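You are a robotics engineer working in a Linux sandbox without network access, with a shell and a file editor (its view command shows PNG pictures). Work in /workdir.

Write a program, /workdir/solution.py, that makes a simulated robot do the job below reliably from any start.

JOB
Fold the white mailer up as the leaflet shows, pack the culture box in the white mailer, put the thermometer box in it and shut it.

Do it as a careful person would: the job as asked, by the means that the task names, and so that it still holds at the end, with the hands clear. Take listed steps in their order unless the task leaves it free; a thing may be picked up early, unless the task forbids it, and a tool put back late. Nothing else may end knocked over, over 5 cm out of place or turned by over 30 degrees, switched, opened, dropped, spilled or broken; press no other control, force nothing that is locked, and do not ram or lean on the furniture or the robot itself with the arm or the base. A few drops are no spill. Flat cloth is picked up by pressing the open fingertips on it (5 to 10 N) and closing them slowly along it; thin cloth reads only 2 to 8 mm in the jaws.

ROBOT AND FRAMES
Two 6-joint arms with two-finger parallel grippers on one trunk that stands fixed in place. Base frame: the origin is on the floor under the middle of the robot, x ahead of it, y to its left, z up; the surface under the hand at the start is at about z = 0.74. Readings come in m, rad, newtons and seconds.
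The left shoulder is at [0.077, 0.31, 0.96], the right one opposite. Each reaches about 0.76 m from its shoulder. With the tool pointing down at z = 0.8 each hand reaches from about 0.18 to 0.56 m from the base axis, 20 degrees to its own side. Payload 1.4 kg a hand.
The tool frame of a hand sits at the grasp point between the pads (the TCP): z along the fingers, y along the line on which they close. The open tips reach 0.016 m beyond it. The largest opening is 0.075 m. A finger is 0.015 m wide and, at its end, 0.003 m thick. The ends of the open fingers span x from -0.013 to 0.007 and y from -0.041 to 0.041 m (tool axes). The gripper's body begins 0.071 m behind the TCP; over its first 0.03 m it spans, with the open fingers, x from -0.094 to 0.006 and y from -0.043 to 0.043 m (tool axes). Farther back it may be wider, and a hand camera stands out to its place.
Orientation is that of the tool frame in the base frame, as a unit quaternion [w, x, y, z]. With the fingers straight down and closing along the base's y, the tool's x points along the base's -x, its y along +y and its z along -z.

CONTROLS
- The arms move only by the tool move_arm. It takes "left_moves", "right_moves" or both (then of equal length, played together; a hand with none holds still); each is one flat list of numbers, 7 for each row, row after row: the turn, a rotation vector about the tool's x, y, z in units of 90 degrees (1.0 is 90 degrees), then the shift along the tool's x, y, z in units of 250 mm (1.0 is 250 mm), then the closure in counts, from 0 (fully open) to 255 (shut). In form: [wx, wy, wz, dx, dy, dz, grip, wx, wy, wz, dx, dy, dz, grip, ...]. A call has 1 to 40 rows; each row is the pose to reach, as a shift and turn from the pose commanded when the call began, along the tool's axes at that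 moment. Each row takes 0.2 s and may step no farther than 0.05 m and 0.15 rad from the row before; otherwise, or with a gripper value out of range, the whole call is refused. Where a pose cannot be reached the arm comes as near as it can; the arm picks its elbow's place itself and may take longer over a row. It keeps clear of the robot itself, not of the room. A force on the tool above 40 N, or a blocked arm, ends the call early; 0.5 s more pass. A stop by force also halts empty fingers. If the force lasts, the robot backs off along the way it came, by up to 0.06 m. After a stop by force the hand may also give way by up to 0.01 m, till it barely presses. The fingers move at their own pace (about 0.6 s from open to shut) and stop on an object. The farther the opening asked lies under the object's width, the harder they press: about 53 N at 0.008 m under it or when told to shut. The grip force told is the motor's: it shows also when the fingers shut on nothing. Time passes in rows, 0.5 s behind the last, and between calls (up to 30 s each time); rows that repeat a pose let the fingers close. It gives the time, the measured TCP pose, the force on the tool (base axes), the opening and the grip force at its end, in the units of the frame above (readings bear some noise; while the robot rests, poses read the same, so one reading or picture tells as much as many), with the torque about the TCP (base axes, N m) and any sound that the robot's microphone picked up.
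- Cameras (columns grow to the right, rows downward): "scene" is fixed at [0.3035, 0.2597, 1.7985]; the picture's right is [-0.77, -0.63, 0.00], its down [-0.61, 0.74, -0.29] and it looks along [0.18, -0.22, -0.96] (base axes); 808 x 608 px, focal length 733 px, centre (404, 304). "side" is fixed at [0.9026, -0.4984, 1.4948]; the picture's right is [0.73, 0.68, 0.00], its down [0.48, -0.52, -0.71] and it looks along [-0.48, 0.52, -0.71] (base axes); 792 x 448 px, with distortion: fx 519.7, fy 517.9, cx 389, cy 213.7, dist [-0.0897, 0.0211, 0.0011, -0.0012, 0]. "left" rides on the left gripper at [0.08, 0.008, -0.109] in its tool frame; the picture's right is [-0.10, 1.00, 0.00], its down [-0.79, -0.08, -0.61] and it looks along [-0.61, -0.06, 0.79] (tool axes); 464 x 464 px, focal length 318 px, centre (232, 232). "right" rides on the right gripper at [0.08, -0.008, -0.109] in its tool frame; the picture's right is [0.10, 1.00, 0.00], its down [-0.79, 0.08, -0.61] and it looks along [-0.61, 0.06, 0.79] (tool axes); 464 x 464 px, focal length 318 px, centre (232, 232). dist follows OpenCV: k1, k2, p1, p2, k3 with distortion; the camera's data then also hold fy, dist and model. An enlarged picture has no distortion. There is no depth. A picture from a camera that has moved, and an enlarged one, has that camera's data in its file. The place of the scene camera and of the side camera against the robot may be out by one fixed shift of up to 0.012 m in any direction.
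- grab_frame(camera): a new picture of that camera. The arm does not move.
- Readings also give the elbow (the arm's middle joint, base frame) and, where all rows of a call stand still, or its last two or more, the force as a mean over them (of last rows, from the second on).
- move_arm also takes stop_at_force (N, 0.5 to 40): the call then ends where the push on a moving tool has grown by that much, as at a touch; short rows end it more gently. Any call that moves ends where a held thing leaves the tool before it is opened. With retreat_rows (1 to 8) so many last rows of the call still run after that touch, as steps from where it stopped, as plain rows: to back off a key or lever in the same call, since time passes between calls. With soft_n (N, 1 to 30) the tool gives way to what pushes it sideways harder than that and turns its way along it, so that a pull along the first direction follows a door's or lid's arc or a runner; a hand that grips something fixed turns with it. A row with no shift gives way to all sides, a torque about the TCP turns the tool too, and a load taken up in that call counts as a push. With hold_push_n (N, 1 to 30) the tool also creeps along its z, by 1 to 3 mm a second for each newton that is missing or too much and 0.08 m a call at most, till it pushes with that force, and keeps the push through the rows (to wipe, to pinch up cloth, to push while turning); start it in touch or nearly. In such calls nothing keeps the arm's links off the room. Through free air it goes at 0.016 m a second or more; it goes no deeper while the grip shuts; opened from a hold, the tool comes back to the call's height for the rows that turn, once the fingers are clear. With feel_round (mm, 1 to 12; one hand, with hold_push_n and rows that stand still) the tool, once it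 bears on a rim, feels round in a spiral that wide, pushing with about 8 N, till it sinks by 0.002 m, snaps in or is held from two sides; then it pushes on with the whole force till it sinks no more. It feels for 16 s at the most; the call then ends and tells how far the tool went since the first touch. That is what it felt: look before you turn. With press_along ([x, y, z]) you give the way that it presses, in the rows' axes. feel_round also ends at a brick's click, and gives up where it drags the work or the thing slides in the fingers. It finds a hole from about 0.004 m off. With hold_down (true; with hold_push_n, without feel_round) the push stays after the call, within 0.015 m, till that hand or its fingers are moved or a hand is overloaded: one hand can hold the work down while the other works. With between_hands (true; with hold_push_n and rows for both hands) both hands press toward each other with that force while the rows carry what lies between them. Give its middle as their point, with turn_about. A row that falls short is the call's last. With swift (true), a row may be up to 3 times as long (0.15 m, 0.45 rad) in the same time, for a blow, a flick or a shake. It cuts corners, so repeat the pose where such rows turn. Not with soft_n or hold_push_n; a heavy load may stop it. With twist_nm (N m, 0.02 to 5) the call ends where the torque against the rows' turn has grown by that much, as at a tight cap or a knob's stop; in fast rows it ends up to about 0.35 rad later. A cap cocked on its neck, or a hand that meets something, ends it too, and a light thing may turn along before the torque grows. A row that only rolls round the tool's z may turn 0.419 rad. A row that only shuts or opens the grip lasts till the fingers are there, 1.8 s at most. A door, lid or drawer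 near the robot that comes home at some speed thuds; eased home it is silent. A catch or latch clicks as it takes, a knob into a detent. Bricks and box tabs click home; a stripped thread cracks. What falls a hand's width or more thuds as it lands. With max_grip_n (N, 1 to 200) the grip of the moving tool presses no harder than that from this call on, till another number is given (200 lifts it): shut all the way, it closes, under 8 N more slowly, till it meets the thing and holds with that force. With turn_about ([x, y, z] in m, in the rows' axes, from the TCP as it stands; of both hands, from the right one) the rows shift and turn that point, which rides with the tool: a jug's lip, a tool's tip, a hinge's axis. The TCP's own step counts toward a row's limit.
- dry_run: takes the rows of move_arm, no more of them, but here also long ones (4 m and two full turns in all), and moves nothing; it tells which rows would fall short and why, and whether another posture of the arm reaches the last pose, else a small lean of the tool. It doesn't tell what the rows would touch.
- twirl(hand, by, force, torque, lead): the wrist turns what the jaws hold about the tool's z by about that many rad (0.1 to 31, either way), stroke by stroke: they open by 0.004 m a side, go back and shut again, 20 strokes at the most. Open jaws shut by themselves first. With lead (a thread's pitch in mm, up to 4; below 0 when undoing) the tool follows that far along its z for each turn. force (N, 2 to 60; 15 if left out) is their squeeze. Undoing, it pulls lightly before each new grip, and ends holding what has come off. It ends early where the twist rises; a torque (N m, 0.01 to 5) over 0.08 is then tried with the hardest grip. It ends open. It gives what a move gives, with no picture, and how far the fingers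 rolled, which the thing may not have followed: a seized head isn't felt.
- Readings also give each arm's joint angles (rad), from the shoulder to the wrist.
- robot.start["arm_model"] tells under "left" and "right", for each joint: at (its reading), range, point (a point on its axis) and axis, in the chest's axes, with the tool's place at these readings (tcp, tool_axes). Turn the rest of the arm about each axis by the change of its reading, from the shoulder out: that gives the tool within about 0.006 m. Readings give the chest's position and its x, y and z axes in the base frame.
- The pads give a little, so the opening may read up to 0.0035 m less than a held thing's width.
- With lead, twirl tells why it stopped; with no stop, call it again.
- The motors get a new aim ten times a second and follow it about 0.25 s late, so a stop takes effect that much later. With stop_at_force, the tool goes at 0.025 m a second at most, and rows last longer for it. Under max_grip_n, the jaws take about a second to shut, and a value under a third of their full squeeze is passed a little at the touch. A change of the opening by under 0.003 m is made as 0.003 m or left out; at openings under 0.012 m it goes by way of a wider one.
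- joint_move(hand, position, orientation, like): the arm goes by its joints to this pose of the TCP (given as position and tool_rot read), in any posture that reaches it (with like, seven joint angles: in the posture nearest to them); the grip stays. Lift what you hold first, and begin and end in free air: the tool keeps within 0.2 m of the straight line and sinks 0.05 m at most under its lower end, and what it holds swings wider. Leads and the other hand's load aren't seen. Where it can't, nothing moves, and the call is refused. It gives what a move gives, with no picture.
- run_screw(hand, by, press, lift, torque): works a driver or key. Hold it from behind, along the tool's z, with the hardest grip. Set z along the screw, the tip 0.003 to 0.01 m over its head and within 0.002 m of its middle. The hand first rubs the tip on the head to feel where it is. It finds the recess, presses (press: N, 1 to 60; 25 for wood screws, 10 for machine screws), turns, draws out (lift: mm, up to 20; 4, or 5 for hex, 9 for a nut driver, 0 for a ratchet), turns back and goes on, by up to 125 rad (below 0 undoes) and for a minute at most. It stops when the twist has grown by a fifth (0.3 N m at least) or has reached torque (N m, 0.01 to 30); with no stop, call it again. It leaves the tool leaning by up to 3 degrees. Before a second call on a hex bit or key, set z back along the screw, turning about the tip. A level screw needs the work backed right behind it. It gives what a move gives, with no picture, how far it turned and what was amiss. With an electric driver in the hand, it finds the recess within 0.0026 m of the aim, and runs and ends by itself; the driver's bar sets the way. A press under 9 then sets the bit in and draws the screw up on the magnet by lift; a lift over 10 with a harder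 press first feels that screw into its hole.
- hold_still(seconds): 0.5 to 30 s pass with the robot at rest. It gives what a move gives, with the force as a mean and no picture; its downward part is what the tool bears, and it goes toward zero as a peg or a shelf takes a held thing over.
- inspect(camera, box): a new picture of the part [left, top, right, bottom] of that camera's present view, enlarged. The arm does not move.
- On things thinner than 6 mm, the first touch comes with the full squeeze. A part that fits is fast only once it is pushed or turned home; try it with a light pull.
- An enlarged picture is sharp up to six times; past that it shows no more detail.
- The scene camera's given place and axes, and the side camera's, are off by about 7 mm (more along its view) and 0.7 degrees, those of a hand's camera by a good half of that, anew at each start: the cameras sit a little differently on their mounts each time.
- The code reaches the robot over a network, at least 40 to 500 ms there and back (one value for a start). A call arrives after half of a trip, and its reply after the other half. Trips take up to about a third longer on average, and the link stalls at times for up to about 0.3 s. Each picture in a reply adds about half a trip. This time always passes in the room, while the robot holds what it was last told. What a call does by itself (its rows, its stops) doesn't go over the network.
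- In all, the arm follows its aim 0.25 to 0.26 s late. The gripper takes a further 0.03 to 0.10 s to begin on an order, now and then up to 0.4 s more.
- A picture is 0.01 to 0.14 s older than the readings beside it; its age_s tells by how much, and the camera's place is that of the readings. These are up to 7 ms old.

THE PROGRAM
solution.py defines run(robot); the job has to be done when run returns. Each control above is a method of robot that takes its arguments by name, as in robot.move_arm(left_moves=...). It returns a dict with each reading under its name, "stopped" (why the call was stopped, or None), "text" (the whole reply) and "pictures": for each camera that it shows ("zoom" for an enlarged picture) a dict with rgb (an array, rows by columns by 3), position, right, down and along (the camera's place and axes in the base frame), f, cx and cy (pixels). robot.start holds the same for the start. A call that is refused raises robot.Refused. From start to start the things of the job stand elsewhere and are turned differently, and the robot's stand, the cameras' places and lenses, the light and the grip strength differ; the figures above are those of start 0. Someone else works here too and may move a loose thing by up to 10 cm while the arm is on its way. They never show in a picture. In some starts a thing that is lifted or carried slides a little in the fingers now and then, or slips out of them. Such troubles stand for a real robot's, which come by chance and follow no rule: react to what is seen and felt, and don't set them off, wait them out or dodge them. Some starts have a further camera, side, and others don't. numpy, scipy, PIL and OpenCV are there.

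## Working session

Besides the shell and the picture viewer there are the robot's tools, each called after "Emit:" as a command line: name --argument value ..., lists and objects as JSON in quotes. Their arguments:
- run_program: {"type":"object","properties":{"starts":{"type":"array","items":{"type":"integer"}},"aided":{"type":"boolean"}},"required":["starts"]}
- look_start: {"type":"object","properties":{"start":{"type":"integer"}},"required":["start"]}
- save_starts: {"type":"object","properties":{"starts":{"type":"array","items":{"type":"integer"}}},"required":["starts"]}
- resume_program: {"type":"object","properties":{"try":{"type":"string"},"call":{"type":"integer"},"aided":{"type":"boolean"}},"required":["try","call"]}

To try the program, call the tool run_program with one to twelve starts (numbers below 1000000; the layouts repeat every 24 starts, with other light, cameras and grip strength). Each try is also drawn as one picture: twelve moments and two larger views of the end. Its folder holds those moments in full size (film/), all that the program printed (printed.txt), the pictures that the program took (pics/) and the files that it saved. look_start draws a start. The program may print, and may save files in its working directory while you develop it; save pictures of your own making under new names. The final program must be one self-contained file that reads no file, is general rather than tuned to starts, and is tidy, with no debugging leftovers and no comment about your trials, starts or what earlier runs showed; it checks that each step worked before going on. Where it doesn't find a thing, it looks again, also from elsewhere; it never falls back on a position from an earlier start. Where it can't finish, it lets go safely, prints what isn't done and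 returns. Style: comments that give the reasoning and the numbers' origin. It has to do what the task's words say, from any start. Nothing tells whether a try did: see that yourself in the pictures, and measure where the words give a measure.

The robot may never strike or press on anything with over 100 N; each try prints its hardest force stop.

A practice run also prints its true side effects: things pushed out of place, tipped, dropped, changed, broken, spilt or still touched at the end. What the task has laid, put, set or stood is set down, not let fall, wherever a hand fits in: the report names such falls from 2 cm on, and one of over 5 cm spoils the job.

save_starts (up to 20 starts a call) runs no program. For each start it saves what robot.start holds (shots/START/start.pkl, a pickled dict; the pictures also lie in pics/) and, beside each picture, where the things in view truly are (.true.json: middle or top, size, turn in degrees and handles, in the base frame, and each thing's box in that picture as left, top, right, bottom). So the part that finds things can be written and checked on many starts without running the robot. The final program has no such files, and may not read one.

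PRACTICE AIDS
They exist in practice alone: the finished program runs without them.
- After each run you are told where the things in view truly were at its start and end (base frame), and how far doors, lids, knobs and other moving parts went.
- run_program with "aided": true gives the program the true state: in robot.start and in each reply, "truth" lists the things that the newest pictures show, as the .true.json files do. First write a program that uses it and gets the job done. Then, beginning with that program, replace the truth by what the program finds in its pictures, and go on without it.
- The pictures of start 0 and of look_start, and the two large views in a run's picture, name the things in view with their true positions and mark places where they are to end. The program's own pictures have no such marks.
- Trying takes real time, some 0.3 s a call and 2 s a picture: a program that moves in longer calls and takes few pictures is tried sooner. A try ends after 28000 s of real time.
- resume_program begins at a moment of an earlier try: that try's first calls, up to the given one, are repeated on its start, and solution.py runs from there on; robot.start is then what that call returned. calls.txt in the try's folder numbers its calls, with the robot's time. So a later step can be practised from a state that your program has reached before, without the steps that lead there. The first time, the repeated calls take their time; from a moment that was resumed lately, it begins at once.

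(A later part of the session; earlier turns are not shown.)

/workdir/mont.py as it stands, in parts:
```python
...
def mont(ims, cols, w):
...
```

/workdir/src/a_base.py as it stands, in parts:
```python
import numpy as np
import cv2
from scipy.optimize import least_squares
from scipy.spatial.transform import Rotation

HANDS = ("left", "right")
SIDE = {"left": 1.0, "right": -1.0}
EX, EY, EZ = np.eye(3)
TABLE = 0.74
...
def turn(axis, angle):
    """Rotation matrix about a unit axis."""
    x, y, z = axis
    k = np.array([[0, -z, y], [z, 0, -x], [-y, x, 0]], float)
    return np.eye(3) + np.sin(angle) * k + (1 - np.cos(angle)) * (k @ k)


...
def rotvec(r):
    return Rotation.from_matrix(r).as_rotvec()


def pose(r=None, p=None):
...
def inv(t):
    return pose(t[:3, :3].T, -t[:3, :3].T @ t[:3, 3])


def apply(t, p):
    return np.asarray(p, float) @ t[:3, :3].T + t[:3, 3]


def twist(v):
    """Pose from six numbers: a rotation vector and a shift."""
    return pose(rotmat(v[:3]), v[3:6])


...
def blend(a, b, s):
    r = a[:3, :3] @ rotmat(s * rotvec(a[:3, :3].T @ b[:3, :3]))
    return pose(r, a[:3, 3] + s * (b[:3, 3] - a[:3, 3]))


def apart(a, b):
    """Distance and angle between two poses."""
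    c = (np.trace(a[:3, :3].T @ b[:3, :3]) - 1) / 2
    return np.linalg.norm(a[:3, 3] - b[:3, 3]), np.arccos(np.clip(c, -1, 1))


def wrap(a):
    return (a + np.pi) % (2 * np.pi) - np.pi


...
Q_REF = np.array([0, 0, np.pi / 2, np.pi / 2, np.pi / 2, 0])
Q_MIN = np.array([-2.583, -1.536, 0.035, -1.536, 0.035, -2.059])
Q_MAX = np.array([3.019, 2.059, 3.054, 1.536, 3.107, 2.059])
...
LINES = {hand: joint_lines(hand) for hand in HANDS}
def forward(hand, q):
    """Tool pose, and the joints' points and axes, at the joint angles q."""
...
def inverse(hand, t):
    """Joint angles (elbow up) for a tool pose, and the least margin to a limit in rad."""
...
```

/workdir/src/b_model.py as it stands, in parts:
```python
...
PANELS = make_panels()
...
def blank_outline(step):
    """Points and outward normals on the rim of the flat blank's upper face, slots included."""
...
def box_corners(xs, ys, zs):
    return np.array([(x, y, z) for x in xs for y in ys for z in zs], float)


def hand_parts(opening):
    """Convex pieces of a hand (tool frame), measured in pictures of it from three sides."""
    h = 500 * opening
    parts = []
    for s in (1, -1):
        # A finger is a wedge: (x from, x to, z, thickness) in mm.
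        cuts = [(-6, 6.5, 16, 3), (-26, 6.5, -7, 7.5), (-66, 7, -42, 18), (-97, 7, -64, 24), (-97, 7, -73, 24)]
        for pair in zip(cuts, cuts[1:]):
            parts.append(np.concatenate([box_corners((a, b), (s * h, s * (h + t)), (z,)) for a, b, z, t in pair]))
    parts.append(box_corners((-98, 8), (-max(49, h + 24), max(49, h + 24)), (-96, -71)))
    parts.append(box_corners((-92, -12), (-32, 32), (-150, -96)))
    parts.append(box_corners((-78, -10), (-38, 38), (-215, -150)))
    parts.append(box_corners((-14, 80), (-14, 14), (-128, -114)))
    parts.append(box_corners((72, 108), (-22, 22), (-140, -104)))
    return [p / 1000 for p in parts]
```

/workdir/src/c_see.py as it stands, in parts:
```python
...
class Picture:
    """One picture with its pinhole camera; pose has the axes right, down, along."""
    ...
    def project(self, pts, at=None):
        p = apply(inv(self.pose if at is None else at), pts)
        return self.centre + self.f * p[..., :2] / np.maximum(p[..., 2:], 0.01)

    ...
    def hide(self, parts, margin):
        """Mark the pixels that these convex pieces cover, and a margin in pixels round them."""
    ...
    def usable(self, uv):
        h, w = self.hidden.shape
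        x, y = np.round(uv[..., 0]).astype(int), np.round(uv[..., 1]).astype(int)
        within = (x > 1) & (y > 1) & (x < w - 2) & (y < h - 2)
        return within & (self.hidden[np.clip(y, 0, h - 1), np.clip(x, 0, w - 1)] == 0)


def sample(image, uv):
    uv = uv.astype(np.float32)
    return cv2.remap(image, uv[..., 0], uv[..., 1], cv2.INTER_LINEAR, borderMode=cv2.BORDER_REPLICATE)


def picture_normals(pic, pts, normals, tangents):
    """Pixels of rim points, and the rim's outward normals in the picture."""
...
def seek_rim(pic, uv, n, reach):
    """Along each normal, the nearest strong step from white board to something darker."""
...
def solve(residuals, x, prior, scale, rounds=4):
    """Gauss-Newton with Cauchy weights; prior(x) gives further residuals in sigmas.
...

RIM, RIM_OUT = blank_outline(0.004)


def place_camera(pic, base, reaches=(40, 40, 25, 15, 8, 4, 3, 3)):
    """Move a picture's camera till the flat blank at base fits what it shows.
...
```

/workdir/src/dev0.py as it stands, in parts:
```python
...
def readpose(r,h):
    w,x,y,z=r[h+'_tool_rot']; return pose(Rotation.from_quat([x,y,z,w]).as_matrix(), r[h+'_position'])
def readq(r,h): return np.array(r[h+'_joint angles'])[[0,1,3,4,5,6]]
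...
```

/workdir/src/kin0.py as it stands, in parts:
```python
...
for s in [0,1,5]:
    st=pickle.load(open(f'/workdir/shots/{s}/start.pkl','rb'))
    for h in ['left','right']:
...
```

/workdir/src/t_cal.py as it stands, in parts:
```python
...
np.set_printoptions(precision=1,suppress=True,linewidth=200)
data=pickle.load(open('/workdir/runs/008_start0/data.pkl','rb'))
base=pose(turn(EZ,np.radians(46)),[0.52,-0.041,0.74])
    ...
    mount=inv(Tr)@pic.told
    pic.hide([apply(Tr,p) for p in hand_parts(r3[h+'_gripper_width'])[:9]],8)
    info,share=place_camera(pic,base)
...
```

View /workdir/v/a.png

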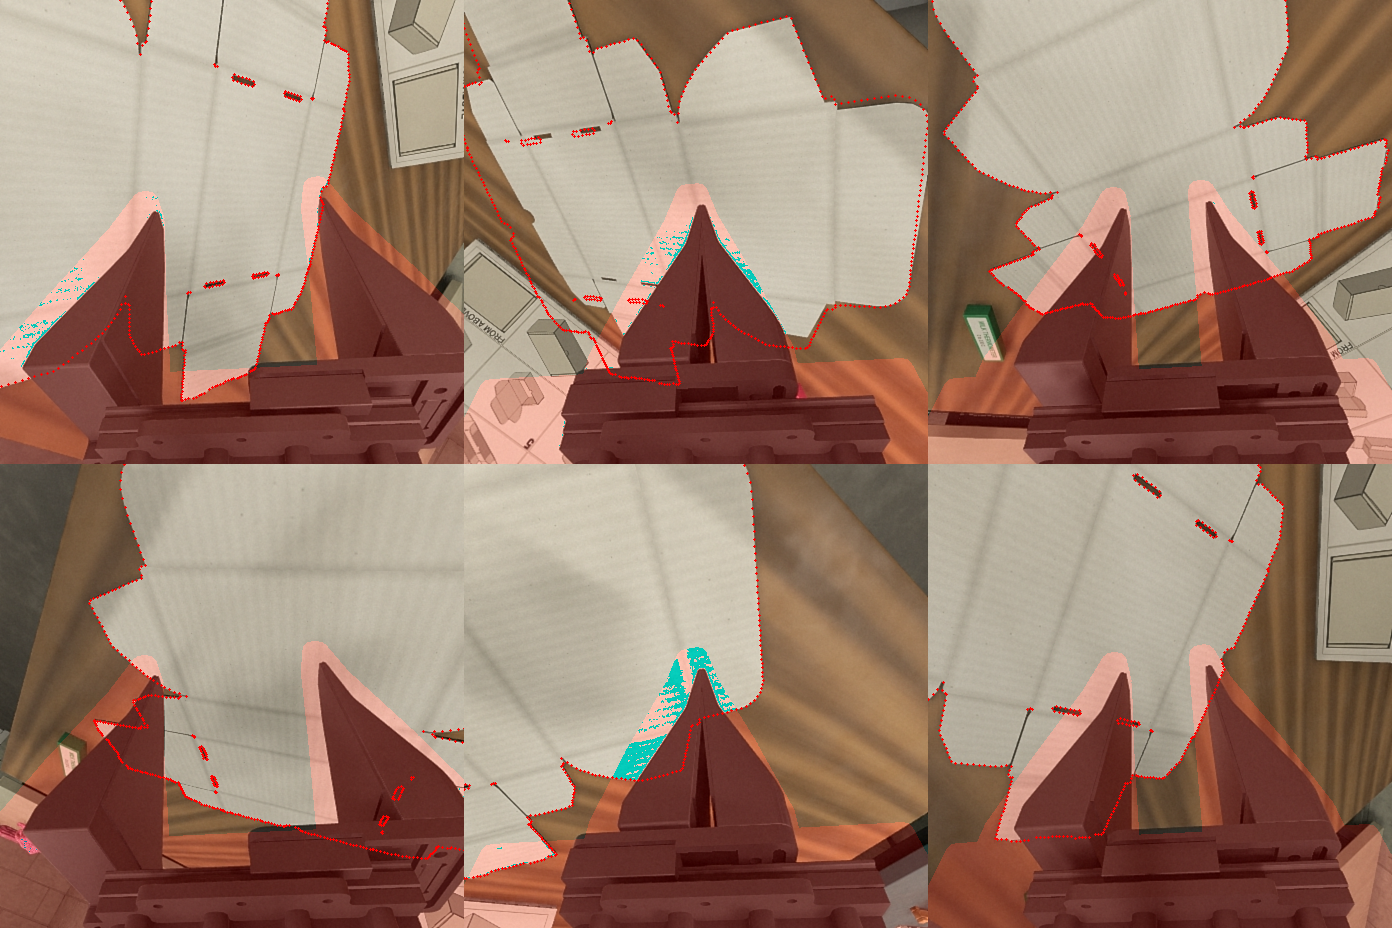

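```bash
cd /workdir/src; cat > t_cal2.py <<'E'
from dev0 import *
from c_see import *
np.set_printoptions(precision=1,suppress=True,linewidth=200)
res=[r for r in pickle.load(open('/workdir/v/cal.pkl','rb')) if r[5]>0.8]
def grav(h,q):
    T,P,A=forward(h,q)
    ms=[(1.4,(P[1]+P[2])/2,1),(1.0,(P[2]+P[3])/2,2),(0.45,(P[3]+P[4])/2,3),(0.4,P[5],4),(0.6,apply(T,[-.044,0,-.09]),5)]
    return np.array([sum(m*np.cross(c-P[i],[0,0,-9.81])@A[i] for m,c,k in ms if k>=i) for i in range(6)])
def jac(h,q):
    T,P,A=forward(h,q); R=T[:3,:3]
    return np.r_[R.T@A.T, R.T@np.cross(A,T[:3,3]-P).T]
for h in HANDS:
  rs=[r for r in res if r[0]==h]
  for name,use in [('offs',[]),('+comp',['c']),('+dir',['d']),('+comp+dir',['c','d']),('+comp+gsign',['c','s']),('+c+d+s',['c','d','s']),('+c+base',['c','b']),('+c+base+d',['c','b','d']),('+c+b+d+scale',['c','b','d','k'])]:
    G=[grav(h,r[1]) for r in rs]
    def pred(x,r,g):
        dq=x[:6].copy(); k=12; B=np.eye(4)
        for u in use:
            if u=='c': dq+=x[k:k+6]*g
            if u=='d': dq+=x[k:k+6]*r[7]
            if u=='s': dq+=x[k:k+6]*np.tanh(g/0.05)
            if u=='k': dq+=x[k:k+6]*(r[1]-Q_REF)
            if u=='b': c=pose(None,[.06,.3*SIDE[h],.96]); B=c@twist(x[k:k+6])@inv(c)
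            k+=6
        return B@forward(h,r[1]+dq)[0]@inv(forward(h,r[1])[0])@r[2]@twist(x[6:12])
    def err(x):
        o=[]
        for r,g in zip(rs,G):
            d=inv(pred(x,r,g))@r[3]@inv(r[6]); o.append(np.r_[rotvec(d[:3,:3])*0.2,d[:3,3]])
        return np.array(o)*1000
    s=least_squares(lambda x:np.r_[err(x).ravel(),x*8],np.zeros(12+6*len(use)))
    e=err(s.x); print(h,name,'rms',np.sqrt((e**2).mean(0)).round(2).tolist(),'\n     ',s.x*1000)
E
python3 t_cal2.py
```

```text
left offs rms [1.21, 1.22, 1.01, 2.21, 2.22, 1.49] 
      [  5.2 -19.5  37.3 -64.2 -27.6 -21.4   6.8  -1.    7.3   6.2  -4.4  -4.7]
left +comp rms [1.13, 1.23, 0.89, 1.57, 1.73, 1.35] 
      [  6.2 -60.5  40.8 -62.9 -27.4 -21.    6.    2.3   6.6   5.9  -3.9  -1.1   0.    2.9   1.1   4.8  30.4   0. ]
left +dir rms [1.13, 1.24, 0.86, 1.95, 1.88, 1.48] 
      [  5.7 -21.1  40.4 -66.9 -27.4 -20.3   6.4  -0.2   8.    6.1  -4.1  -4.9  -2.1  -0.1  -3.6  -2.3  -2.6  -0.6]
left +comp+dir rms [1.1, 1.16, 0.85, 1.6, 1.57, 1.24] 
      [  6.1 -58.3  47.9 -64.7 -27.3  -8.3   6.    1.4  19.5   5.8  -3.3  -2.   -0.    2.9  -0.5   5.7  18.2  -0.   -1.5  -1.5  -1.7  -1.4  -2.4  -0.6]
left +comp+gsign rms [1.1, 1.31, 0.89, 1.47, 1.73, 1.34] 
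      [  6.1 -29.9  21.  -63.7 -27.6 -28.9   6.    2.3  -1.2   5.8  -4.3  -1.2   0.    2.8   0.8  -0.7  37.1  -0.   -0.  -29.9  21.    3.8  -1.2   0. ]
left +c+d+s rms [1.08, 1.24, 0.85, 1.49, 1.57, 1.23] 
      [  6.1 -28.9  24.7 -65.7 -27.6 -15.    6.    1.4  12.9   5.8  -3.6  -2.1   0.    2.9  -0.8   0.4  32.5   0.   -1.5  -1.6  -1.7  -1.1  -3.4  -0.5  -0.  -28.9  24.7   3.8  -3.5   0. ]
left +c+base rms [0.5, 0.46, 0.5, 0.75, 0.83, 0.51] 
      [ -4.5  -2.1  -6.7 -53.  -38.  -28.5   8.9   2.5   8.5   6.2  -2.6   0.2  -0.    0.9   1.    9.8  19.    0.    2.3 -11.3   4.5 -12.7   1.    1.4]
left +c+base+d rms [0.31, 0.25, 0.28, 0.42, 0.38, 0.36] 
      [ -4.6   9.4 -11.9 -53.9 -37.7 -13.5   9.3   1.4  23.8   6.   -1.9  -0.7   0.    0.7   1.    7.9  12.    0.    1.  -13.3   4.6 -13.6   1.5   2.2  -2.6  -1.1  -0.3  -0.9  -2.4  -1. ]
left +c+b+d+scale rms [0.3, 0.24, 0.27, 0.41, 0.39, 0.35] 
      [ -4.8   1.2  -7.2 -51.9 -37.6 -13.2   9.2   1.5  24.2   6.   -1.9  -0.7   0.    1.8  -0.2   8.6  11.2   0.    0.9 -13.    4.8 -13.5   1.5   1.4  -2.7  -1.   -0.3  -0.9  -2.4  -1.1   0.4  -6.9   0.1
   0.   -0.1   0.3]
right offs rms [0.85, 0.99, 0.97, 0.94, 1.05, 1.12] 
      [ -0.9   0.3   9.3  -8.2   6.9  25.3 -13.2   2.  -16.7   7.4  -0.9  -3.9]
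right +comp rms [0.71, 0.85, 0.89, 0.91, 0.77, 1.02] 
      [ -0.4 -21.8  20.8 -10.1   7.8  19.2 -13.7   3.2 -10.1   7.4  -0.6  -1.4   0.    1.5  -2.   16.3   8.2   0. ]
right +dir rms [0.78, 0.86, 0.78, 0.81, 0.98, 0.94] 
      [ -1.    3.7   7.3  -9.6   7.1  11.8 -13.6   1.7  -3.5   7.6  -0.3  -5.   -2.5  -0.6  -0.4  -0.5  -2.4  -3. ]
right +comp+dir rms [0.7, 0.63, 0.72, 0.76, 0.7, 0.89] 
      [ -0.5 -19.1  16.8 -11.2   7.9  13.8 -13.9   3.1  -4.9   7.6  -0.4  -2.5  -0.    1.5  -1.4  13.3  -1.6   0.   -1.8  -1.6  -0.9  -1.1  -3.   -2.7]
right +comp+gsign rms [0.69, 0.84, 0.89, 0.93, 0.75, 1.0] 
      [ -0.5 -10.9  10.3 -10.    7.7  24.  -13.8   3.1 -14.9   7.3  -0.8  -1.4  -0.    1.5  -1.9  16.7 -17.2  -0.   -0.  -10.9  10.3  -0.4   3.8   0. ]
right +c+d+s rms [0.69, 0.64, 0.71, 0.78, 0.68, 0.88] 
      [ -0.5  -9.5   8.1 -11.4   7.9  15.3 -14.    3.1  -6.5   7.6  -0.4  -2.5   0.    1.5  -1.3  12.5 -15.7   0.   -1.8  -1.6  -0.9  -1.1  -2.6  -2.7  -0.   -9.5   8.1   0.6   2.4   0. ]
right +c+base rms [0.43, 0.6, 0.56, 0.77, 0.86, 0.6] 
      [ -2.    5.   10.3 -10.6  -3.3  17.4 -14.3   4.4  -7.    7.1  -0.8  -1.   -0.    0.7  -0.8  14.   20.   -0.   -0.9 -19.4  -2.   -2.3   0.2   0.5]
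right +c+base+d rms [0.4, 0.42, 0.3, 0.59, 0.72, 0.34] 
      [ -2.1  10.9   1.  -10.   -2.8  12.5 -14.4   4.5  -2.3   7.2  -0.5  -1.9  -0.    0.6   0.   10.8  11.5  -0.   -0.7 -19.   -2.1  -3.   -0.4   0.6  -1.9  -1.4  -0.3  -0.9  -2.7  -1.7]
right +c+b+d+scale rms [0.39, 0.39, 0.31, 0.6, 0.62, 0.34] 
      [ -4.6   2.8   3.   -8.8  -2.8   8.5 -14.4   4.6   1.    7.4  -0.3  -2.   -0.    1.5  -0.1   9.5  67.8   0.    0.5 -20.   -4.6  -2.6   0.3  -0.4  -2.7  -1.5  -0.5  -0.9  -3.2  -1.7   6.5  -3.9   0.8
  -1.4  24.    0. ]
```

```bash
cd /workdir
cd src; cat > t_fing.py <<'E'
from dev0 import *
from c_see import *
import sys; sys.path.insert(0,'/workdir'); from mont import mont
from scipy.sparse import lil_matrix
np.set_printoptions(precision=2,suppress=True,linewidth=200)
data=pickle.load(open('/workdir/runs/008_start0/data.pkl','rb'))
items=[]
for h,T,q0,r1,r2,r3,im,fol in data[:12]+data[24:36]: items.append(((0,h),im,r3,h))
for s in range(1,24):
    st=pickle.load(open(f'/workdir/shots/{s}/start.pkl','rb'))
    for h in HANDS: items.append(((s,h),st['pictures'][h],st,h))
cams=sorted(set(i[0] for i in items))
pics=[]; M={h:[] for h in HANDS}
for key,im,r,h in items:
    p=Picture(im); M[h].append(inv(readpose(r,h))@p.told)
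nom={h:pose(Rotation.from_matrix(np.array(M[h])[:,:3,:3]).mean().as_matrix(),np.array(M[h])[:,:3,3].mean(0)) for h in HANDS}
print({h:(nom[h][:3,3].round(5).tolist(),rotvec(nom[h][:3,:3]).round(5).tolist(),np.array(M[h])[:,:3,3].std(0)*1000) for h in HANDS})
for key,im,r,h in items:
    p=Picture(im); p.pose=nom[h]; p.blue=cv2.GaussianBlur(p.rgb[...,0].astype('f4'),(0,0),.7); pics.append((cams.index(key),p,r[h+'_gripper_width'],h))
ZS=np.array([14,10,5,0,-6,-12,-20,-30,-40.])
sh0=np.r_[np.interp(-ZS,[-16,7,42],[3,7.5,18]),0.,0.,16.]   # thickness..., inner y at tip, inner y far, tip z
def model(sh,w):
    hh=w*500; P=[];N=[];T=[]
    for s in (1,-1):
        for z in np.arange(14,-38,-2.):
            t=np.interp(-z,-ZS,sh[:9]); dt=(np.interp(-z+1,-ZS,sh[:9])-t)
            P.append((6.5,s*(hh+t),z)); N.append((0,s,0)); T.append((0,s*dt,-1))
        if w>0.03:
            for k in np.arange(3,45,3.):
                P.append((-6-k,s*(hh+sh[9]+(sh[10]-sh[9])*k/45),16-k)); N.append((0,-s,0)); T.append((-1,0,-1))
        for j in range(3): P.append((6.5,s*(hh+(1.2 if w>0.03 else 0.3)),sh[11])); N.append((1,0,1)); T.append((0,1,0))
    return np.array(P)/1000,np.array(N,float),np.array(T,float)
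x=np.r_[sh0,np.zeros(6*len(cams))]
sig=np.array([.005]*3+[.003]*3)
def campose(x,c,h): return nom[h]@twist(x[12+6*c:18+6*c]*sig)
for reach in [20,14,8,4,3,3]:
    obs=[]
    for c,p,w,h in pics:
        p.pose=campose(x,c,h); P,N,T=model(x[:12],w); uv,n=picture_normals(p,P,N,T); seen,ok=seek_rim(p,uv,-n,reach); obs.append((seen,n,ok))
    def f(x):
        ms={}; o=[]
        for (c,p,w,h),(seen,n,ok) in zip(pics,obs):
            if w not in ms: ms[w]=model(x[:12],w)[0]
            r=np.sum((p.project(ms[w],campose(x,c,h))-seen)*n,1)[ok]; sc=max(.5,reach/5); o.append(np.sign(r)*np.sqrt(np.log1p((r/sc)**2)))
        return np.r_[np.concatenate(o),x[12:],(x[:12]-sh0)/3]
    m=sum(o[2].sum() for o in obs); S=lil_matrix((m+len(x),len(x))); k=0
    for (c,p,w,h),o in zip(pics,obs): n=o[2].sum(); S[k:k+n,:12]=1; S[k:k+n,12+6*c:18+6*c]=1; k+=n
    for i in range(len(x)-12): S[m+i,12+i]=1
    for i in range(12): S[m+len(x)-12+i,i]=1
    s=least_squares(f,x,jac_sparsity=S,max_nfev=12); x=s.x; print(reach,np.median(np.abs(s.fun[:m])),x[:12])
tw=x[12:].reshape(-1,6)*sig*1000; print(tw.mean(0),tw.std(0)); print(tw[:2])
out=[]
for c,p,w,h in [pics[i] for i in [0,1,2,12,13,30]]:
    p.pose=campose(x,c,h); w_=cv2.resize(p.rgb[170:400,:,::-1],None,fx=2,fy=2,interpolation=cv2.INTER_CUBIC); w_=(255*(w_/255)**.6).astype('u1')
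    for u in p.project(model(x[:12],w)[0]): cv2.circle(w_,(int(u[0]*2+1),int((u[1]-170)*2+1)),1,(0,0,255),-1)
    out.append(w_)
cv2.imwrite('/workdir/v/a.png',mont(out[:4],2,800))
E
time python3 t_fing.py
```

```text
{'left': ([0.08072, 0.00847, -0.10903], [-0.49611, -0.54699, 1.60122], array([0.17, 0.19, 0.15])), 'right': ([0.07906, -0.00804, -0.10943], [-0.53359, -0.4832, 1.41559], array([0.13, 0.15, 0.13]))}
20 0.1298805852226693 [ 1.34  2.27  3.32  4.24  5.28  6.46  9.36 13.55 17.62 -0.36  2.63 11.29]
14 0.11914278269156267 [ 0.72  2.43  3.22  4.13  5.22  6.21  9.29 13.55 17.76 -0.46  2.64 12.9 ]
8 0.1761194645462456 [-0.03  2.37  3.12  4.05  5.12  6.15  9.21 13.48 17.68 -0.56  2.52 13.13]
4 0.2956313667286472 [-0.37  2.41  3.24  4.17  5.19  6.34  9.52 13.76 17.93 -0.72  2.33 13.99]
3 0.3419007456146039 [-0.02  2.49  3.34  4.24  5.26  6.48  9.74 13.94 18.12 -0.83  2.26 14.59]
3 0.32838373210026683 [ 0.71  2.47  3.28  4.18  5.21  6.37  9.66 13.86 18.03 -0.81  2.3  14.41]
[ 2.42  0.04  0.94  0.47 -0.67  4.1 ] [3.   5.35 4.43 2.4  2.64 4.94]
[[ 1.34 -4.39 -3.06 -2.99 -3.95 -0.46]
 [ 3.04  5.21 11.34 -0.34 -4.18 -2.84]]
real	0m10.239s
user	0m9.445s
sys	0m0.499s
```

View /workdir/v/a.png

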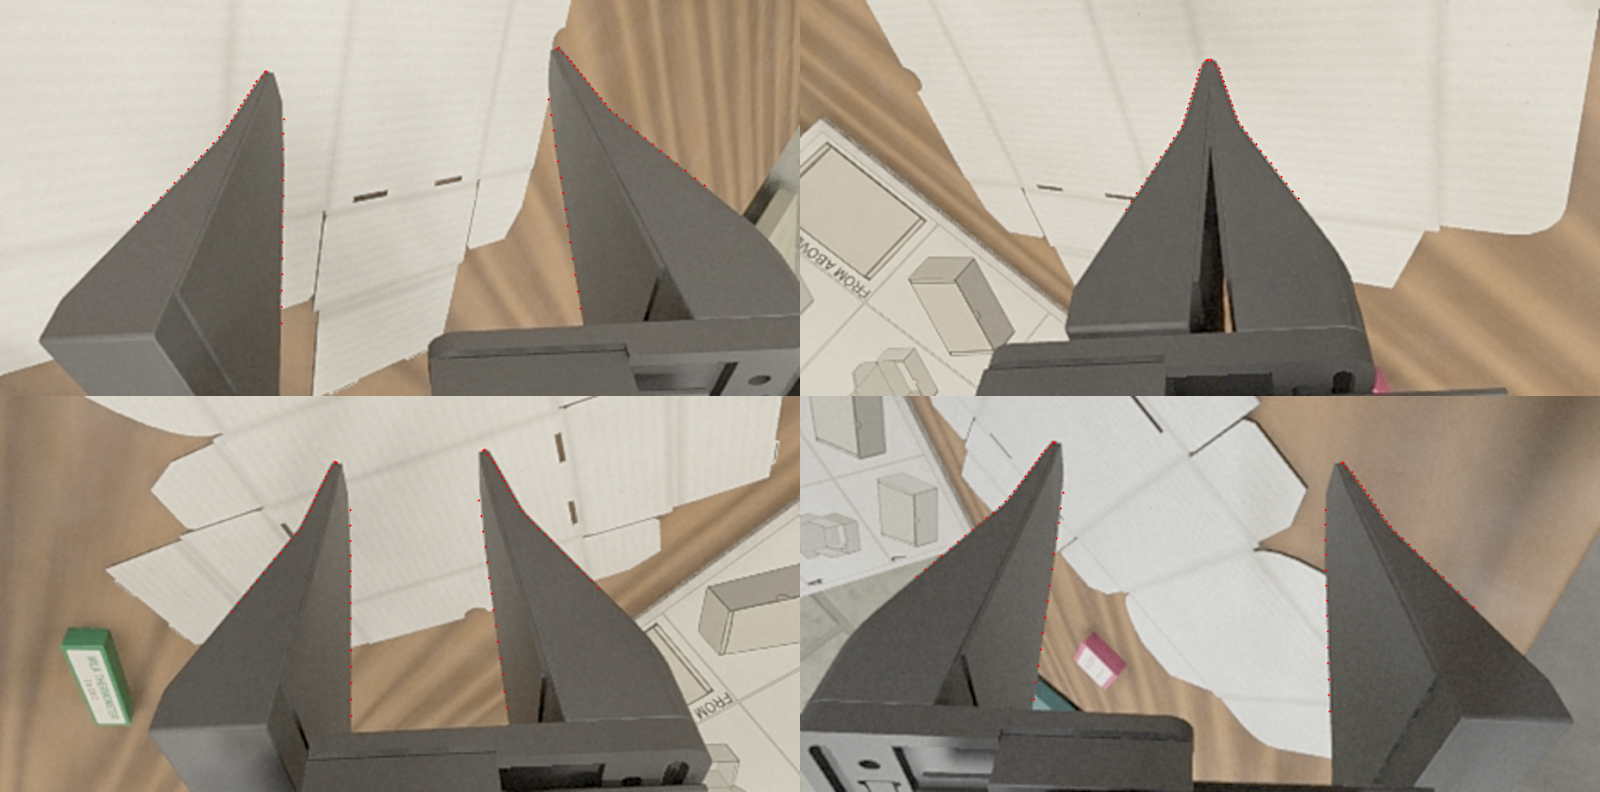

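```bash
cd /workdir/src; cat > t_fr2.py <<'E'
from dev0 import *
from t_util import grav
np.set_printoptions(precision=1,suppress=True,linewidth=200)
data=pickle.load(open('/workdir/runs/008_start0/data.pkl','rb'))
for h in HANDS:
    rows=[]
    for hh,T,q0,r1,r2,r3,im,fol in data:
        if hh!=h: continue
        for kind,(qa,Tc,rb) in enumerate([(q0,T,r2)]+[(f[0],f[1],f[3]) for f in fol]):
            qc=inverse(h,Tc)[0]; q=readq(rb,h); rows.append((q-qa,q-qc,grav(h,q),kind,q))
    for j in range(6):
        rs=[r for r in rows if abs(r[0][j])>0.004]
        s=np.array([np.sign(r[0][j]) for r in rs]); e=np.array([r[1][j] for r in rs])*1000; g=np.array([r[2][j] for r in rs]); big=np.array([r[3]==0 for r in rs])
        A=np.c_[s,s*np.abs(g),g,np.ones(len(s)),s*big]; c=np.linalg.lstsq(A,e,rcond=None)[0]
        A0=np.c_[s,np.ones(len(s))]; c0=np.linalg.lstsq(A0,e,rcond=None)[0]
        print(h,j,len(s),c,'rms',(e-A@c).std().round(1),'| simple',c0,(e-A0@c0).std().round(1),'g',g.min().round(1),g.max().round(1))
        if j in(0,2) and h=='left': print('   ',' '.join(f'{"+" if a>0 else "-"}{abs(r[0][j])*1000:.0f}:{b:.0f}' for a,b,r in zip(s,e,rs)))
E
cat > t_util.py <<'E'
from a_base import *
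def grav(h,q):
    T,P,A=forward(h,q)
    ms=[(1.4,(P[1]+P[2])/2,1),(1.0,(P[2]+P[3])/2,2),(0.45,(P[3]+P[4])/2,3),(0.4,P[5],4),(0.6,apply(T,[-.044,0,-.09]),5)]
    return np.array([sum(m*np.cross(c-P[i],[0,0,-9.81])@A[i] for m,c,k in ms if k>=i) for i in range(6)])
E
python3 t_fr2.py
```

```text
left 0 59 [-6.6  0.   0.   0.8  1.4] rms 3.2 | simple [-6.   0.8] 3.3 g 0.0 0.0
    +1468:9 +5:-2 -39:8 -221:9 -21:8 +14:-7 -40:6 -70:8 -7:8 +26:-9 +21:-6 -63:10 +447:-6 +12:-7 -375:9 +531:-6 +9:-8 +7:-9 +33:-4 -622:3 +5:-1 +328:1 +38:-6 +86:-4 -6:3 -61:5 -4:8 +28:-6 +75:-4 +16:-5 -14:7 -42:5 -68:8 -132:6 +48:-6 -155:8 -7:8 -17:8 +22:-8 -64:8 -14:10 +23:-5 -37:6 +414:-11 +17:-10 -52:7 -264:-2 +4:-3 +341:-4 +22:-9 -555:1 +259:-2 -6:7 -31:7 -140:13 -45:6 +103:-7 +10:-7 +7:-6
left 1 57 [-12.9  -1.3  -1.7  18.9   1.5] rms 10.6 | simple [-26.1   2.1] 11.2 g 5.7 13.2
left 2 67 [-10.1  -2.1  -0.6   4.2   1.9] rms 10.3 | simple [-19.6   1.8] 10.4 g 4.0 5.6
    +253:-23 +28:-18 +14:-14 -7:-9 +10:-19 -17:15 -697:21 -12:26 -70:27 +466:-6 +34:-16 -65:22 -26:26 +10:-11 +30:-18 -653:17 -50:22 +103:-16 -18:17 +873:-18 +35:-18 -75:21 +150:-26 +10:-27 +21:-25 -15:20 +75:-20 +33:-18 -4:20 -380:23 -6:20 +98:-18 -272:20 -7:26 -941:2 +110:-11 -398:74 +745:-15 -41:11 -30:12 +712:-19 -56:23 +307:-18 +33:-18 +9:-19 -961:35 +39:-20 +10:-26 +972:-15 +26:-16 +7:-18 +31:-17 -4:-13 -469:11 -30:20 -117:21 -11:25 +74:-10 -233:24 -34:32 -241:43 -20:30 -99:23 +941:-21 +45:-14 +7:-21 +16:-18
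left 3 67 [-20.7  -8.1  10.1  -4.2   1.1] rms 7.9 | simple [-24.6   0.5] 8.7 g -0.3 0.9
left 4 40 [-15.    1.1  10.5  -0.1  -1. ] rms 2.4 | simple [-16.5  -0.2] 2.6 g -0.2 0.2
left 5 58 [-11.6  -0.    0.    0.9  -0.7] rms 2.8 | simple [-11.9   0.9] 2.8 g -0.0 0.0
right 0 67 [-6.3  0.   0.  -1.9  2.2] rms 4.0 | simple [-5.5 -1.9] 4.2 g 0.0 0.0
right 1 50 [-12.3  -1.5   1.4  -4.6  -1.7] rms 6.3 | simple [-25.4   6.5] 7.7 g 4.2 12.6
right 2 72 [ 68.6 -17.9  -2.2  -3.2   3.5] rms 12.8 | simple [-17.3 -11.8] 14.2 g 3.8 5.5
right 3 68 [-18.3 -14.3 -17.   17.7   1.8] rms 9.3 | simple [-23.4  10.7] 10.6 g -0.1 0.8
right 4 40 [-15.8  -9.9  -2.6  -0.3  -0.7] rms 2.6 | simple [-16.9  -0.2] 2.6 g -0.2 0.2
right 5 54 [-13.5   0.   -0.   -2.7  -0.9] rms 3.5 | simple [-13.9  -2.7] 3.5 g -0.0 0.0
```

```bash
cd /workdir/src; python3 - <<'E'
import re
s=open('t_fing.py').read()
s=s.replace("0.,0.,16.]","0.,0.,16.,0.]").replace("hh=w*500","hh=w*500*(1+sh[12]/100)").replace("x[12+6*c:18+6*c]","x[13+6*c:19+6*c]").replace("x[:12]","x[:13]").replace("x[12:]","x[13:]").replace(":12]=1",":13]=1").replace("12+6*c:18+6*c","13+6*c:19+6*c").replace("len(x)-12","len(x)-13").replace("S[m+i,12+i]","S[m+i,13+i]").replace("range(12): S","range(13): S").replace("[20,14,8,4,3,3]","[20,14,8,4,3,3,3,3,3]").replace("max_nfev=12","max_nfev=30,tr_options=dict(atol=1e-9,btol=1e-9,maxiter=2000)")
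s=s.replace("np.arange(14,-38,-2.)","np.arange(10,-38,-2.)")
open('t_fing.py','w').write(s)
E
time python3 t_fing.py | tail -5
```

```text
3 0.26850364149515865 [ 3.39  2.88  3.77  4.67  5.68  7.02 10.39 14.58 18.75 -1.25  1.93 16.55  4.39]
3 0.26616873132653796 [ 3.39  2.89  3.77  4.68  5.69  7.03 10.4  14.59 18.76 -1.26  1.93 16.57  4.42]
[ 2.1  -0.    0.83  0.5  -1.23 -0.59] [3.11 4.   4.45 2.47 2.75 5.11]
[[ 0.1  -5.95 -3.15 -2.88 -4.93 -5.  ]
 [ 2.64  8.03 11.01 -0.77 -4.99 -7.51]]
real	0m13.488s
user	0m12.248s
sys	0m0.588s
```

```bash
cd /workdir/src; cat >> c_see.py <<'E'


def finger_rim(opening):
    """Points, outward normals and tangents of the fingers' outline as their own camera sees it.

    The shape (mm) was fitted to hand-camera pictures at several openings. The fingers
    travel 4.4 % farther than the opening reads, as their pads overlap when shut.
    """
    half = 522 * opening
    back, thick = [-10, -5, 0, 6, 12, 20, 30, 40], [2.9, 3.8, 4.7, 5.7, 7.0, 10.4, 14.6, 18.8]
    rim = []
    for s in (1, -1):
        for b in np.arange(-10, 38, 2.0):
            t, t1 = np.interp([b, b + 1], back, thick)
            rim.append([(6.5, s * (half + t), -b), (0, s, 0), (0, s * (t1 - t), -1)])
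        if opening > 0.03:
            rim += [[(-6 - k, s * (half - 1.26 + 0.071 * k), 16 - k), (0, -s, 0), (-1, 0, -1)] for k in range(3, 45, 3)]
        rim += [[(6.5, s * (half + (1.2 if opening > 0.03 else 0.3)), 16.6), (1, 0, 1), (0, 1, 0)]] * 3
    rim = np.array(rim, float)
    return rim[:, 0] / 1000, rim[:, 1], rim[:, 2]


def fit_mount(shots, mount):
    """The camera's true place on its hand, from the fingers' outline in (picture, opening) pairs."""
    x = np.zeros(6)
    views = []
    for pic, opening in shots:
        view = copy.copy(pic)
        view.hidden = np.zeros_like(pic.hidden)
        view.blue = cv2.GaussianBlur(pic.rgb[..., 0].astype(np.float32), (0, 0), 0.7)
        views.append((view, finger_rim(opening)))
    for reach in (24, 24, 14, 8, 4, 3, 3):
        found = []
        for view, (pts, normals, tangents) in views:
            view.pose = mount @ twist(x)
            uv, n = picture_normals(view, pts, normals, tangents)
            seen, ok = seek_rim(view, uv, -n, reach)
            found.append((view, pts[ok], seen[ok], n[ok]))
        x, information = solve(
            lambda v: np.concatenate([np.sum((w.project(p, mount @ twist(v)) - s) * n, 1) for w, p, s, n in found]),
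            x, lambda v: v / MOUNT_SIGMA, max(0.5, reach / 5), 3)
    return x, information / len(shots)


def find_blank(pic):
    """Rough pose of the flat blank: its outline is matched to the white patches of a top view."""
    cell = 0.005
    xs, ys = np.arange(-0.1, 1.1, cell), np.arange(-0.7, 0.7, cell)
    grid = np.stack(list(np.meshgrid(xs, ys)) + [np.full((len(ys), len(xs)), TABLE)], -1)
    uv = pic.project(grid)
    known = pic.usable(uv)
    blue = sample(cv2.blur(pic.blue, (3, 3)), uv)
    level = cv2.threshold(blue[known].astype(np.uint8), 0, 255, cv2.THRESH_OTSU)[0]
    white = np.where(known, np.where(blue > level, 1, -1), 0).astype(np.float32)
    half = 68
    best = (-np.inf,)
    for yaw in np.radians(np.arange(0, 360, 3)):
        shape = np.zeros((2 * half + 1, 2 * half + 1), np.uint8)
        for panel in PANELS.values():
            corners = (panel[3] @ turn(EZ, yaw)[:2, :2].T / cell + half) * 16
            cv2.fillPoly(shape, [np.round(corners).astype(np.int32)], 1, shift=4)
        inner_band = shape - cv2.erode(shape, np.ones((7, 7), np.uint8))
        outer_band = cv2.dilate(shape, np.ones((7, 7), np.uint8)) - shape
        template = (0.2 * shape + inner_band - outer_band.astype(float)).astype(np.float32)
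        match = cv2.matchTemplate(white, template / np.abs(template).sum(), cv2.TM_CCORR)
        _, score, _, (i, j) = cv2.minMaxLoc(match)
        if score > best[0]:
            best = (score, pose(turn(EZ, yaw), [xs[i + half], ys[j + half], TABLE]))
    return best[1], best[0]


def slid(base, v):
    """A pose on the table, turned by v[0] and shifted by v[1:3] in its own axes."""
    return base @ pose(turn(EZ, v[0]), [v[1], v[2], 0])


def place_blank(pic, base, reaches=(20, 12, 6, 3, 3)):
    """Slide the flat blank till it fits the picture; also gives the share of its rim that was found."""
    for reach in reaches:
        out = RIM_OUT @ base[:3, :3].T
        uv, n = picture_normals(pic, apply(base, RIM), out, np.cross(EZ, out))
        seen, ok = seek_rim(pic, uv, n, reach)

        def misses(v):
            return np.sum((pic.project(apply(slid(base, v), RIM[ok])) - seen[ok]) * n[ok], 1)

        x, _ = solve(misses, np.zeros(3), lambda v: v / 0.1, max(0.6, reach / 5), 3)
        share = np.sum(np.abs(misses(x)) < 2) / max(1, pic.usable(uv).sum())
        base = slid(base, x)
    return base, share
E
python3 - <<'E'
s=open('a_base.py').read().replace("import numpy as np\nimport cv2\nfrom scipy.optimize import least_squares\n","import copy\n\nimport cv2\nimport numpy as np\nfrom scipy.optimize import least_squares\n"); open('a_base.py','w').write(s)
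s=open('c_see.py').read().replace("RIM, RIM_OUT = blank_outline(0.004)\n","RIM, RIM_OUT = blank_outline(0.004)\n# How far a hand camera may sit off its told place (rad, m): the task's figures.\nMOUNT_SIGMA = np.array([0.005] * 3 + [0.003, 0.003, 0.005])\n"); open('c_see.py','w').write(s)
E
cat > d_rig.py <<'E'
from c_see import *


# ------------------------------------------------- where the hands truly are
def gravity_torques(hand, q):
    """Rough torques of the arm's own weight; they only serve to scale its sag."""
    t, pts, axes = forward(hand, q)
    masses = np.array([0, 1.4, 1.0, 0.45, 0.4, 0.6])
    centres = np.array([pts[0], (pts[1] + pts[2]) / 2, (pts[2] + pts[3]) / 2, (pts[3] + pts[4]) / 2, pts[5],
                        apply(t, [-0.044, 0, -0.09])])
    moments = np.cumsum((masses[:, None] * centres)[::-1], 0)[::-1] - np.cumsum(masses[::-1])[::-1, None] * pts
    return -9.81 * (moments[:, 1] * axes[:, 0] - moments[:, 0] * axes[:, 1])


class Arm:
    """The readings come from the motors. What lies between them and the true tool pose is
    fitted at each start: the joints' zero errors, sag and play, and the place of the arm's foot."""

    # zero errors (rad), sag (rad / N m), play (rad), foot (rad, m): typical values and their spread
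    MEAN = np.r_[np.zeros(6), [0, 7e-4, 5e-4, 9e-3, 0.012, 0], [-0.0023, -0.0012, -5e-4, -9e-4, -0.0025, -0.0013],
                 [0, -0.015, 0, 0, 0, 0]]
    SIGMA = np.r_[[0.02, 0.015, 0.02, 0.05, 0.04, 0.03], [1e-6, 5e-4, 1e-3, 5e-3, 8e-3, 1e-6], np.full(6, 8e-4),
                  [0.006, 0.01, 0.01, 0.012, 0.012, 0.005]]
    # How far a command has to lead each joint before friction lets it move (rad), as read in free air.
    FRICTION = np.array([0.0065, 0.027, 0.019, 0.024, 0.016, 0.012])

    def __init__(self, hand):
        self.hand = hand
        self.errors = self.MEAN.copy()
        self.mount = None
        self.friction = self.FRICTION.copy()
        self.droop = np.zeros(6)
        self.q = None
        self.heading = np.zeros(6)
        self.command = None
        self.goal = None
        self.grip = 0
        self.opening = 0.075

    def foot(self, errors):
        shoulder = pose(None, LINES[self.hand][0][0])
        return shoulder @ twist(errors[18:]) @ inv(shoulder)

    def true_pose(self, q=None, heading=None, errors=None):
        q, heading = (self.q, self.heading) if q is None else (q, heading)
        e = self.errors if errors is None else errors
        bent = q + e[:6] + e[6:12] * gravity_torques(self.hand, q) + e[12:18] * heading
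        return self.foot(e) @ forward(self.hand, bent)[0]

    def motor_angles(self, t):
        """Motor angles that put the tool truly at t (play aside), and their margin to the limits."""
        e = self.errors
        q, margin = inverse(self.hand, inv(self.foot(e)) @ t)
        q = q - e[:6] - e[6:12] * gravity_torques(self.hand, q)
        return q, min(margin, (q - Q_MIN).min(), (Q_MAX - q).min())

    def calibrate(self, told_mount, fingers, views):
        """Fit the errors to camera poses that were measured on the blank."""
        def weight(information, floor):
            spread = np.linalg.inv(information + np.eye(6)) + np.diag(floor ** 2)
            return np.linalg.cholesky(np.linalg.inv(spread)).T

        # What the model leaves unexplained is about 2 mrad and 0.5 mm.
        weights = [weight(v[3], np.array([0.002] * 3 + [0.0005] * 3)) for v in views]
        finger_weight = weight(fingers[1], np.array([0.002] * 3 + [0.0005] * 3))

        def misses(x):
            errors, mount = self.MEAN + x[:24] * self.SIGMA, told_mount @ twist(x[24:] * MOUNT_SIGMA)
            out = [x, finger_weight @ (x[24:] * MOUNT_SIGMA - fingers[0])]
            for (q, heading, seen, _), w in zip(views, weights):
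                d = inv(seen) @ self.true_pose(q, heading, errors) @ mount
                out.append(w @ np.r_[rotvec(d[:3, :3]), d[:3, 3]])
            return np.concatenate(out)

        fit = least_squares(misses, np.zeros(30), loss="soft_l1", f_scale=2.5, max_nfev=25)
        self.errors = self.MEAN + fit.x[:24] * self.SIGMA
        self.mount = told_mount @ twist(fit.x[24:] * MOUNT_SIGMA)
        return np.sqrt(np.mean(fit.fun[36:] ** 2))


class GiveUp(Exception):
    """The job cannot go on; the text says why."""


def line(a, b, step=0.012, angle=0.07):
    """Poses from a (left out) to b, one for each row."""
    d, turned = apart(a, b)
    n = max(1, int(np.ceil(d / step)), int(np.ceil(turned / angle)))
    return [blend(a, b, (i + 1) / n) for i in range(n)]


def through(start, poses, step=0.012, angle=0.07):
    path = []
    for t in poses:
        path += line(path[-1] if path else start, t, step, angle)
    return path


class Rig:
    """Both arms, driven along true poses with their errors and friction allowed for."""

    def __init__(self, robot):
        self.robot = robot
        self.arms = {hand: Arm(hand) for hand in HANDS}
        self.reply = None
        self.note(robot.start)
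        for hand, arm in self.arms.items():
            arm.mount = inv(self.read_pose(hand)) @ Picture(robot.start["pictures"][hand]).told

    def read_pose(self, hand):
        w, x, y, z = self.reply[hand + "_tool_rot"]
        return pose(Rotation.from_quat([x, y, z, w]).as_matrix(), self.reply[hand + "_position"])

    def note(self, reply):
        self.reply = reply
        for hand, arm in self.arms.items():
            arm.q = np.array(reply[hand + "_joint angles"])[[0, 1, 3, 4, 5, 6]]
            arm.opening = reply[hand + "_gripper_width"]
        return reply

    def take_over(self, hand):
        """Rows count from the last command, which no reading tells: give one that is known."""
        arm = self.arms[hand]
        t = forward(hand, arm.q)[0]
        x, y, z, w = Rotation.from_matrix(t[:3, :3]).as_quat()
        self.note(self.robot.joint_move(hand=hand, position=t[:3, 3].tolist(), orientation=[w, x, y, z],
                                        like=np.insert(arm.q, 2, 0).tolist()))
        arm.command, arm.goal, arm.heading = t, arm.true_pose(), np.zeros(6)

    def commands(self, arm, path):
        """Commanded joint angles for a path: each joint is led by its friction the way it moves."""
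        mark, out = arm.q.copy(), []
        for t in path:
            q, margin = arm.motor_angles(t)
            if margin < -0.03:
                raise GiveUp("the %s hand cannot reach %s" % (arm.hand, np.round(t[:3, 3], 3)))
            # A joint turns round only once the path has gone back by more than the readings' grain.
            moved = np.abs(q - mark) > np.where((q - mark) * arm.heading > 0, 0, 0.002)
            arm.heading = np.where(moved, np.sign(q - mark), arm.heading)
            mark = np.where(moved, q, mark)
            lead = arm.heading * (arm.friction - arm.errors[12:18]) - arm.droop
            out.append(np.clip(q + lead, Q_MIN + 0.002, Q_MAX - 0.002))
        arm.goal = path[-1]
        return out

    def send(self, joints, rest=1, **options):
        """Play commanded joint angles, with rows put in where a step would be too long."""
        count = max(len(qs) for qs in joints.values())
        last = {hand: inverse(hand, self.arms[hand].command)[0] for hand in joints}
        rows = {hand: [] for hand in joints}
        for k in range(count + rest):
            aim = {hand: qs[min(k, len(qs) - 1)] for hand, qs in joints.items()}
            gaps = [apart(forward(hand, last[hand])[0], forward(hand, aim[hand])[0]) for hand in joints]
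            n = max(max(int(d / 0.046), int(a / 0.14)) for d, a in gaps) + 1
            for hand in joints:
                rows[hand] += [forward(hand, last[hand] + (aim[hand] - last[hand]) * (i + 1) / n)[0] for i in range(n)]
            last = aim
        for k in range(0, len(rows[hand]), 40):
            moves = {}
            for hand in joints:
                arm, numbers = self.arms[hand], []
                for t in rows[hand][k:k + 40]:
                    d = inv(arm.command) @ t
                    numbers += [*(rotvec(d[:3, :3]) / (np.pi / 2)), *(d[:3, 3] / 0.25), arm.grip]
                moves[hand + "_moves"] = [float(v) for v in numbers]
                arm.command = t
            reply = self.note(self.robot.move_arm(**moves, **options))
            if reply["stopped"]:
                for hand in joints:
                    self.take_over(hand)
                return reply["stopped"]
        return None

    def follow(self, rest=1, **paths):
        """Move the named hands along their paths of true poses, together."""
        return self.send({hand: self.commands(self.arms[hand], path) for hand, path in paths.items()}, rest)

    def go(self, hand, *poses, step=0.012, angle=0.07, rest=1):
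        return self.follow(rest, **{hand: through(self.arms[hand].goal, poses, step, angle)})

    def swing(self, hand, target, step=0.035):
        """A path to a pose that is straight in the joints, for long ways through free air."""
        arm = self.arms[hand]
        a, b = arm.motor_angles(arm.goal)[0], arm.motor_angles(target)[0]
        n = max(int(np.abs(b - a).max() / (3 * step)), int(apart(arm.goal, target)[0] / step)) + 1
        return [arm.true_pose(a + (b - a) * (i + 1) / n, 0) for i in range(n)]

    def set_grip(self, hand, opening, force=200):
        arm = self.arms[hand]
        arm.grip = int(round(255 * np.clip(1 - opening / 0.075, 0, 1)))
        self.send({hand: [inverse(hand, arm.command)[0]]}, 1, max_grip_n=force)

    def hand_picture(self, hand):
        arm = self.arms[hand]
        pic = Picture(self.robot.grab_frame(camera=hand)["pictures"][hand])
        pic.pose = arm.true_pose() @ arm.mount
        pic.hide([apply(arm.true_pose(), p) for p in hand_parts(arm.opening)[:9]], 6)
        return pic

    def body(self, hand):
        """Convex pieces that cover a hand and its arm."""
        arm = self.arms[hand]
        t = arm.true_pose()
        pts = apply(arm.foot(arm.errors), forward(hand, arm.q)[1])
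        ball = 0.05 * np.concatenate([np.eye(3), -np.eye(3), box_corners(*[(-0.577, 0.577)] * 3)])
        links = [np.concatenate([pts[i] + ball, pts[i + 1] + ball]) for i in (1, 2, 3)]
        return [apply(t, p) for p in hand_parts(arm.opening)] + links
E
cat > t_blank.py <<'E'
from d_rig import *
import pickle, json, time
for s in range(24):
    st=pickle.load(open(f'/workdir/shots/{s}/start.pkl','rb'))
    class R: start=st
    g=Rig(R); pic=Picture(st['pictures']['scene'])
    for h in HANDS: pic.hide(g.body(h),6)
    t=time.time(); b,sc=find_blank(pic); b,sh=place_blank(pic,b)
    m=[t for c in ['scene','side'] for t in json.load(open(f'/workdir/shots/{s}/pics/000_{c}.true.json'))['things'] if t['name']=='white mailer'][0]
    print(s,round(sc,2),round(sh,2),((b[:2,3]-m['centre'][:2])*1000).round(0),np.degrees(wrap(np.arctan2(b[1,0],b[0,0])-np.radians(m['yaw']))).round(1),round(time.time()-t,1),end=' | ' if s%3<2 else '\n')
E
python3 t_blank.py
```

```text
0 0.88 1.0 [-11.  -3.] 0.7 0.4 | 1 0.56 0.84 [-2. -4.] -0.0 0.4 | 2 0.9 1.0 [-3. -3.] 0.3 0.4
3 0.72 0.99 [24. -4.] -0.3 0.4 | 4 0.62 0.97 [-9. -6.] -0.7 0.4 | 5 0.86 0.99 [-5. -9.] -0.7 0.4
6 0.75 0.97 [-30.   7.] 0.1 0.4 | 7 0.76 1.0 [6. 2.] 0.3 0.4 | 8 0.88 0.99 [-5. -9.] 0.5 0.4
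9 0.62 0.87 [18. 29.] -0.5 0.4 | 10 0.74 0.99 [-7. -4.] -0.1 0.3 | 11 0.83 0.99 [15. 17.] -0.5 0.3
12 0.64 0.94 [2. 4.] 0.2 0.3 | 13 0.55 0.95 [-5. 12.] 0.3 0.3 | 14 0.89 1.0 [10. 15.] 0.9 0.3
15 0.7 0.92 [-6. -9.] -0.0 0.3 | 16 0.51 0.9 [ -6. -14.] -0.9 0.3 | 17 0.8 0.99 [ -1. -14.] -0.3 0.3
18 0.67 0.96 [19. -1.] 0.8 0.3 | 19 0.83 0.83 [13. -7.] 0.9 0.3 | 20 0.75 0.92 [-4. 19.] 0.2 0.3
21 0.54 0.93 [  5. -10.] -0.1 0.3 | 22 0.49 0.76 [ 7. 21.] 0.9 0.3 | 23 0.88 0.93 [11.  3.] 0.3 0.3
```

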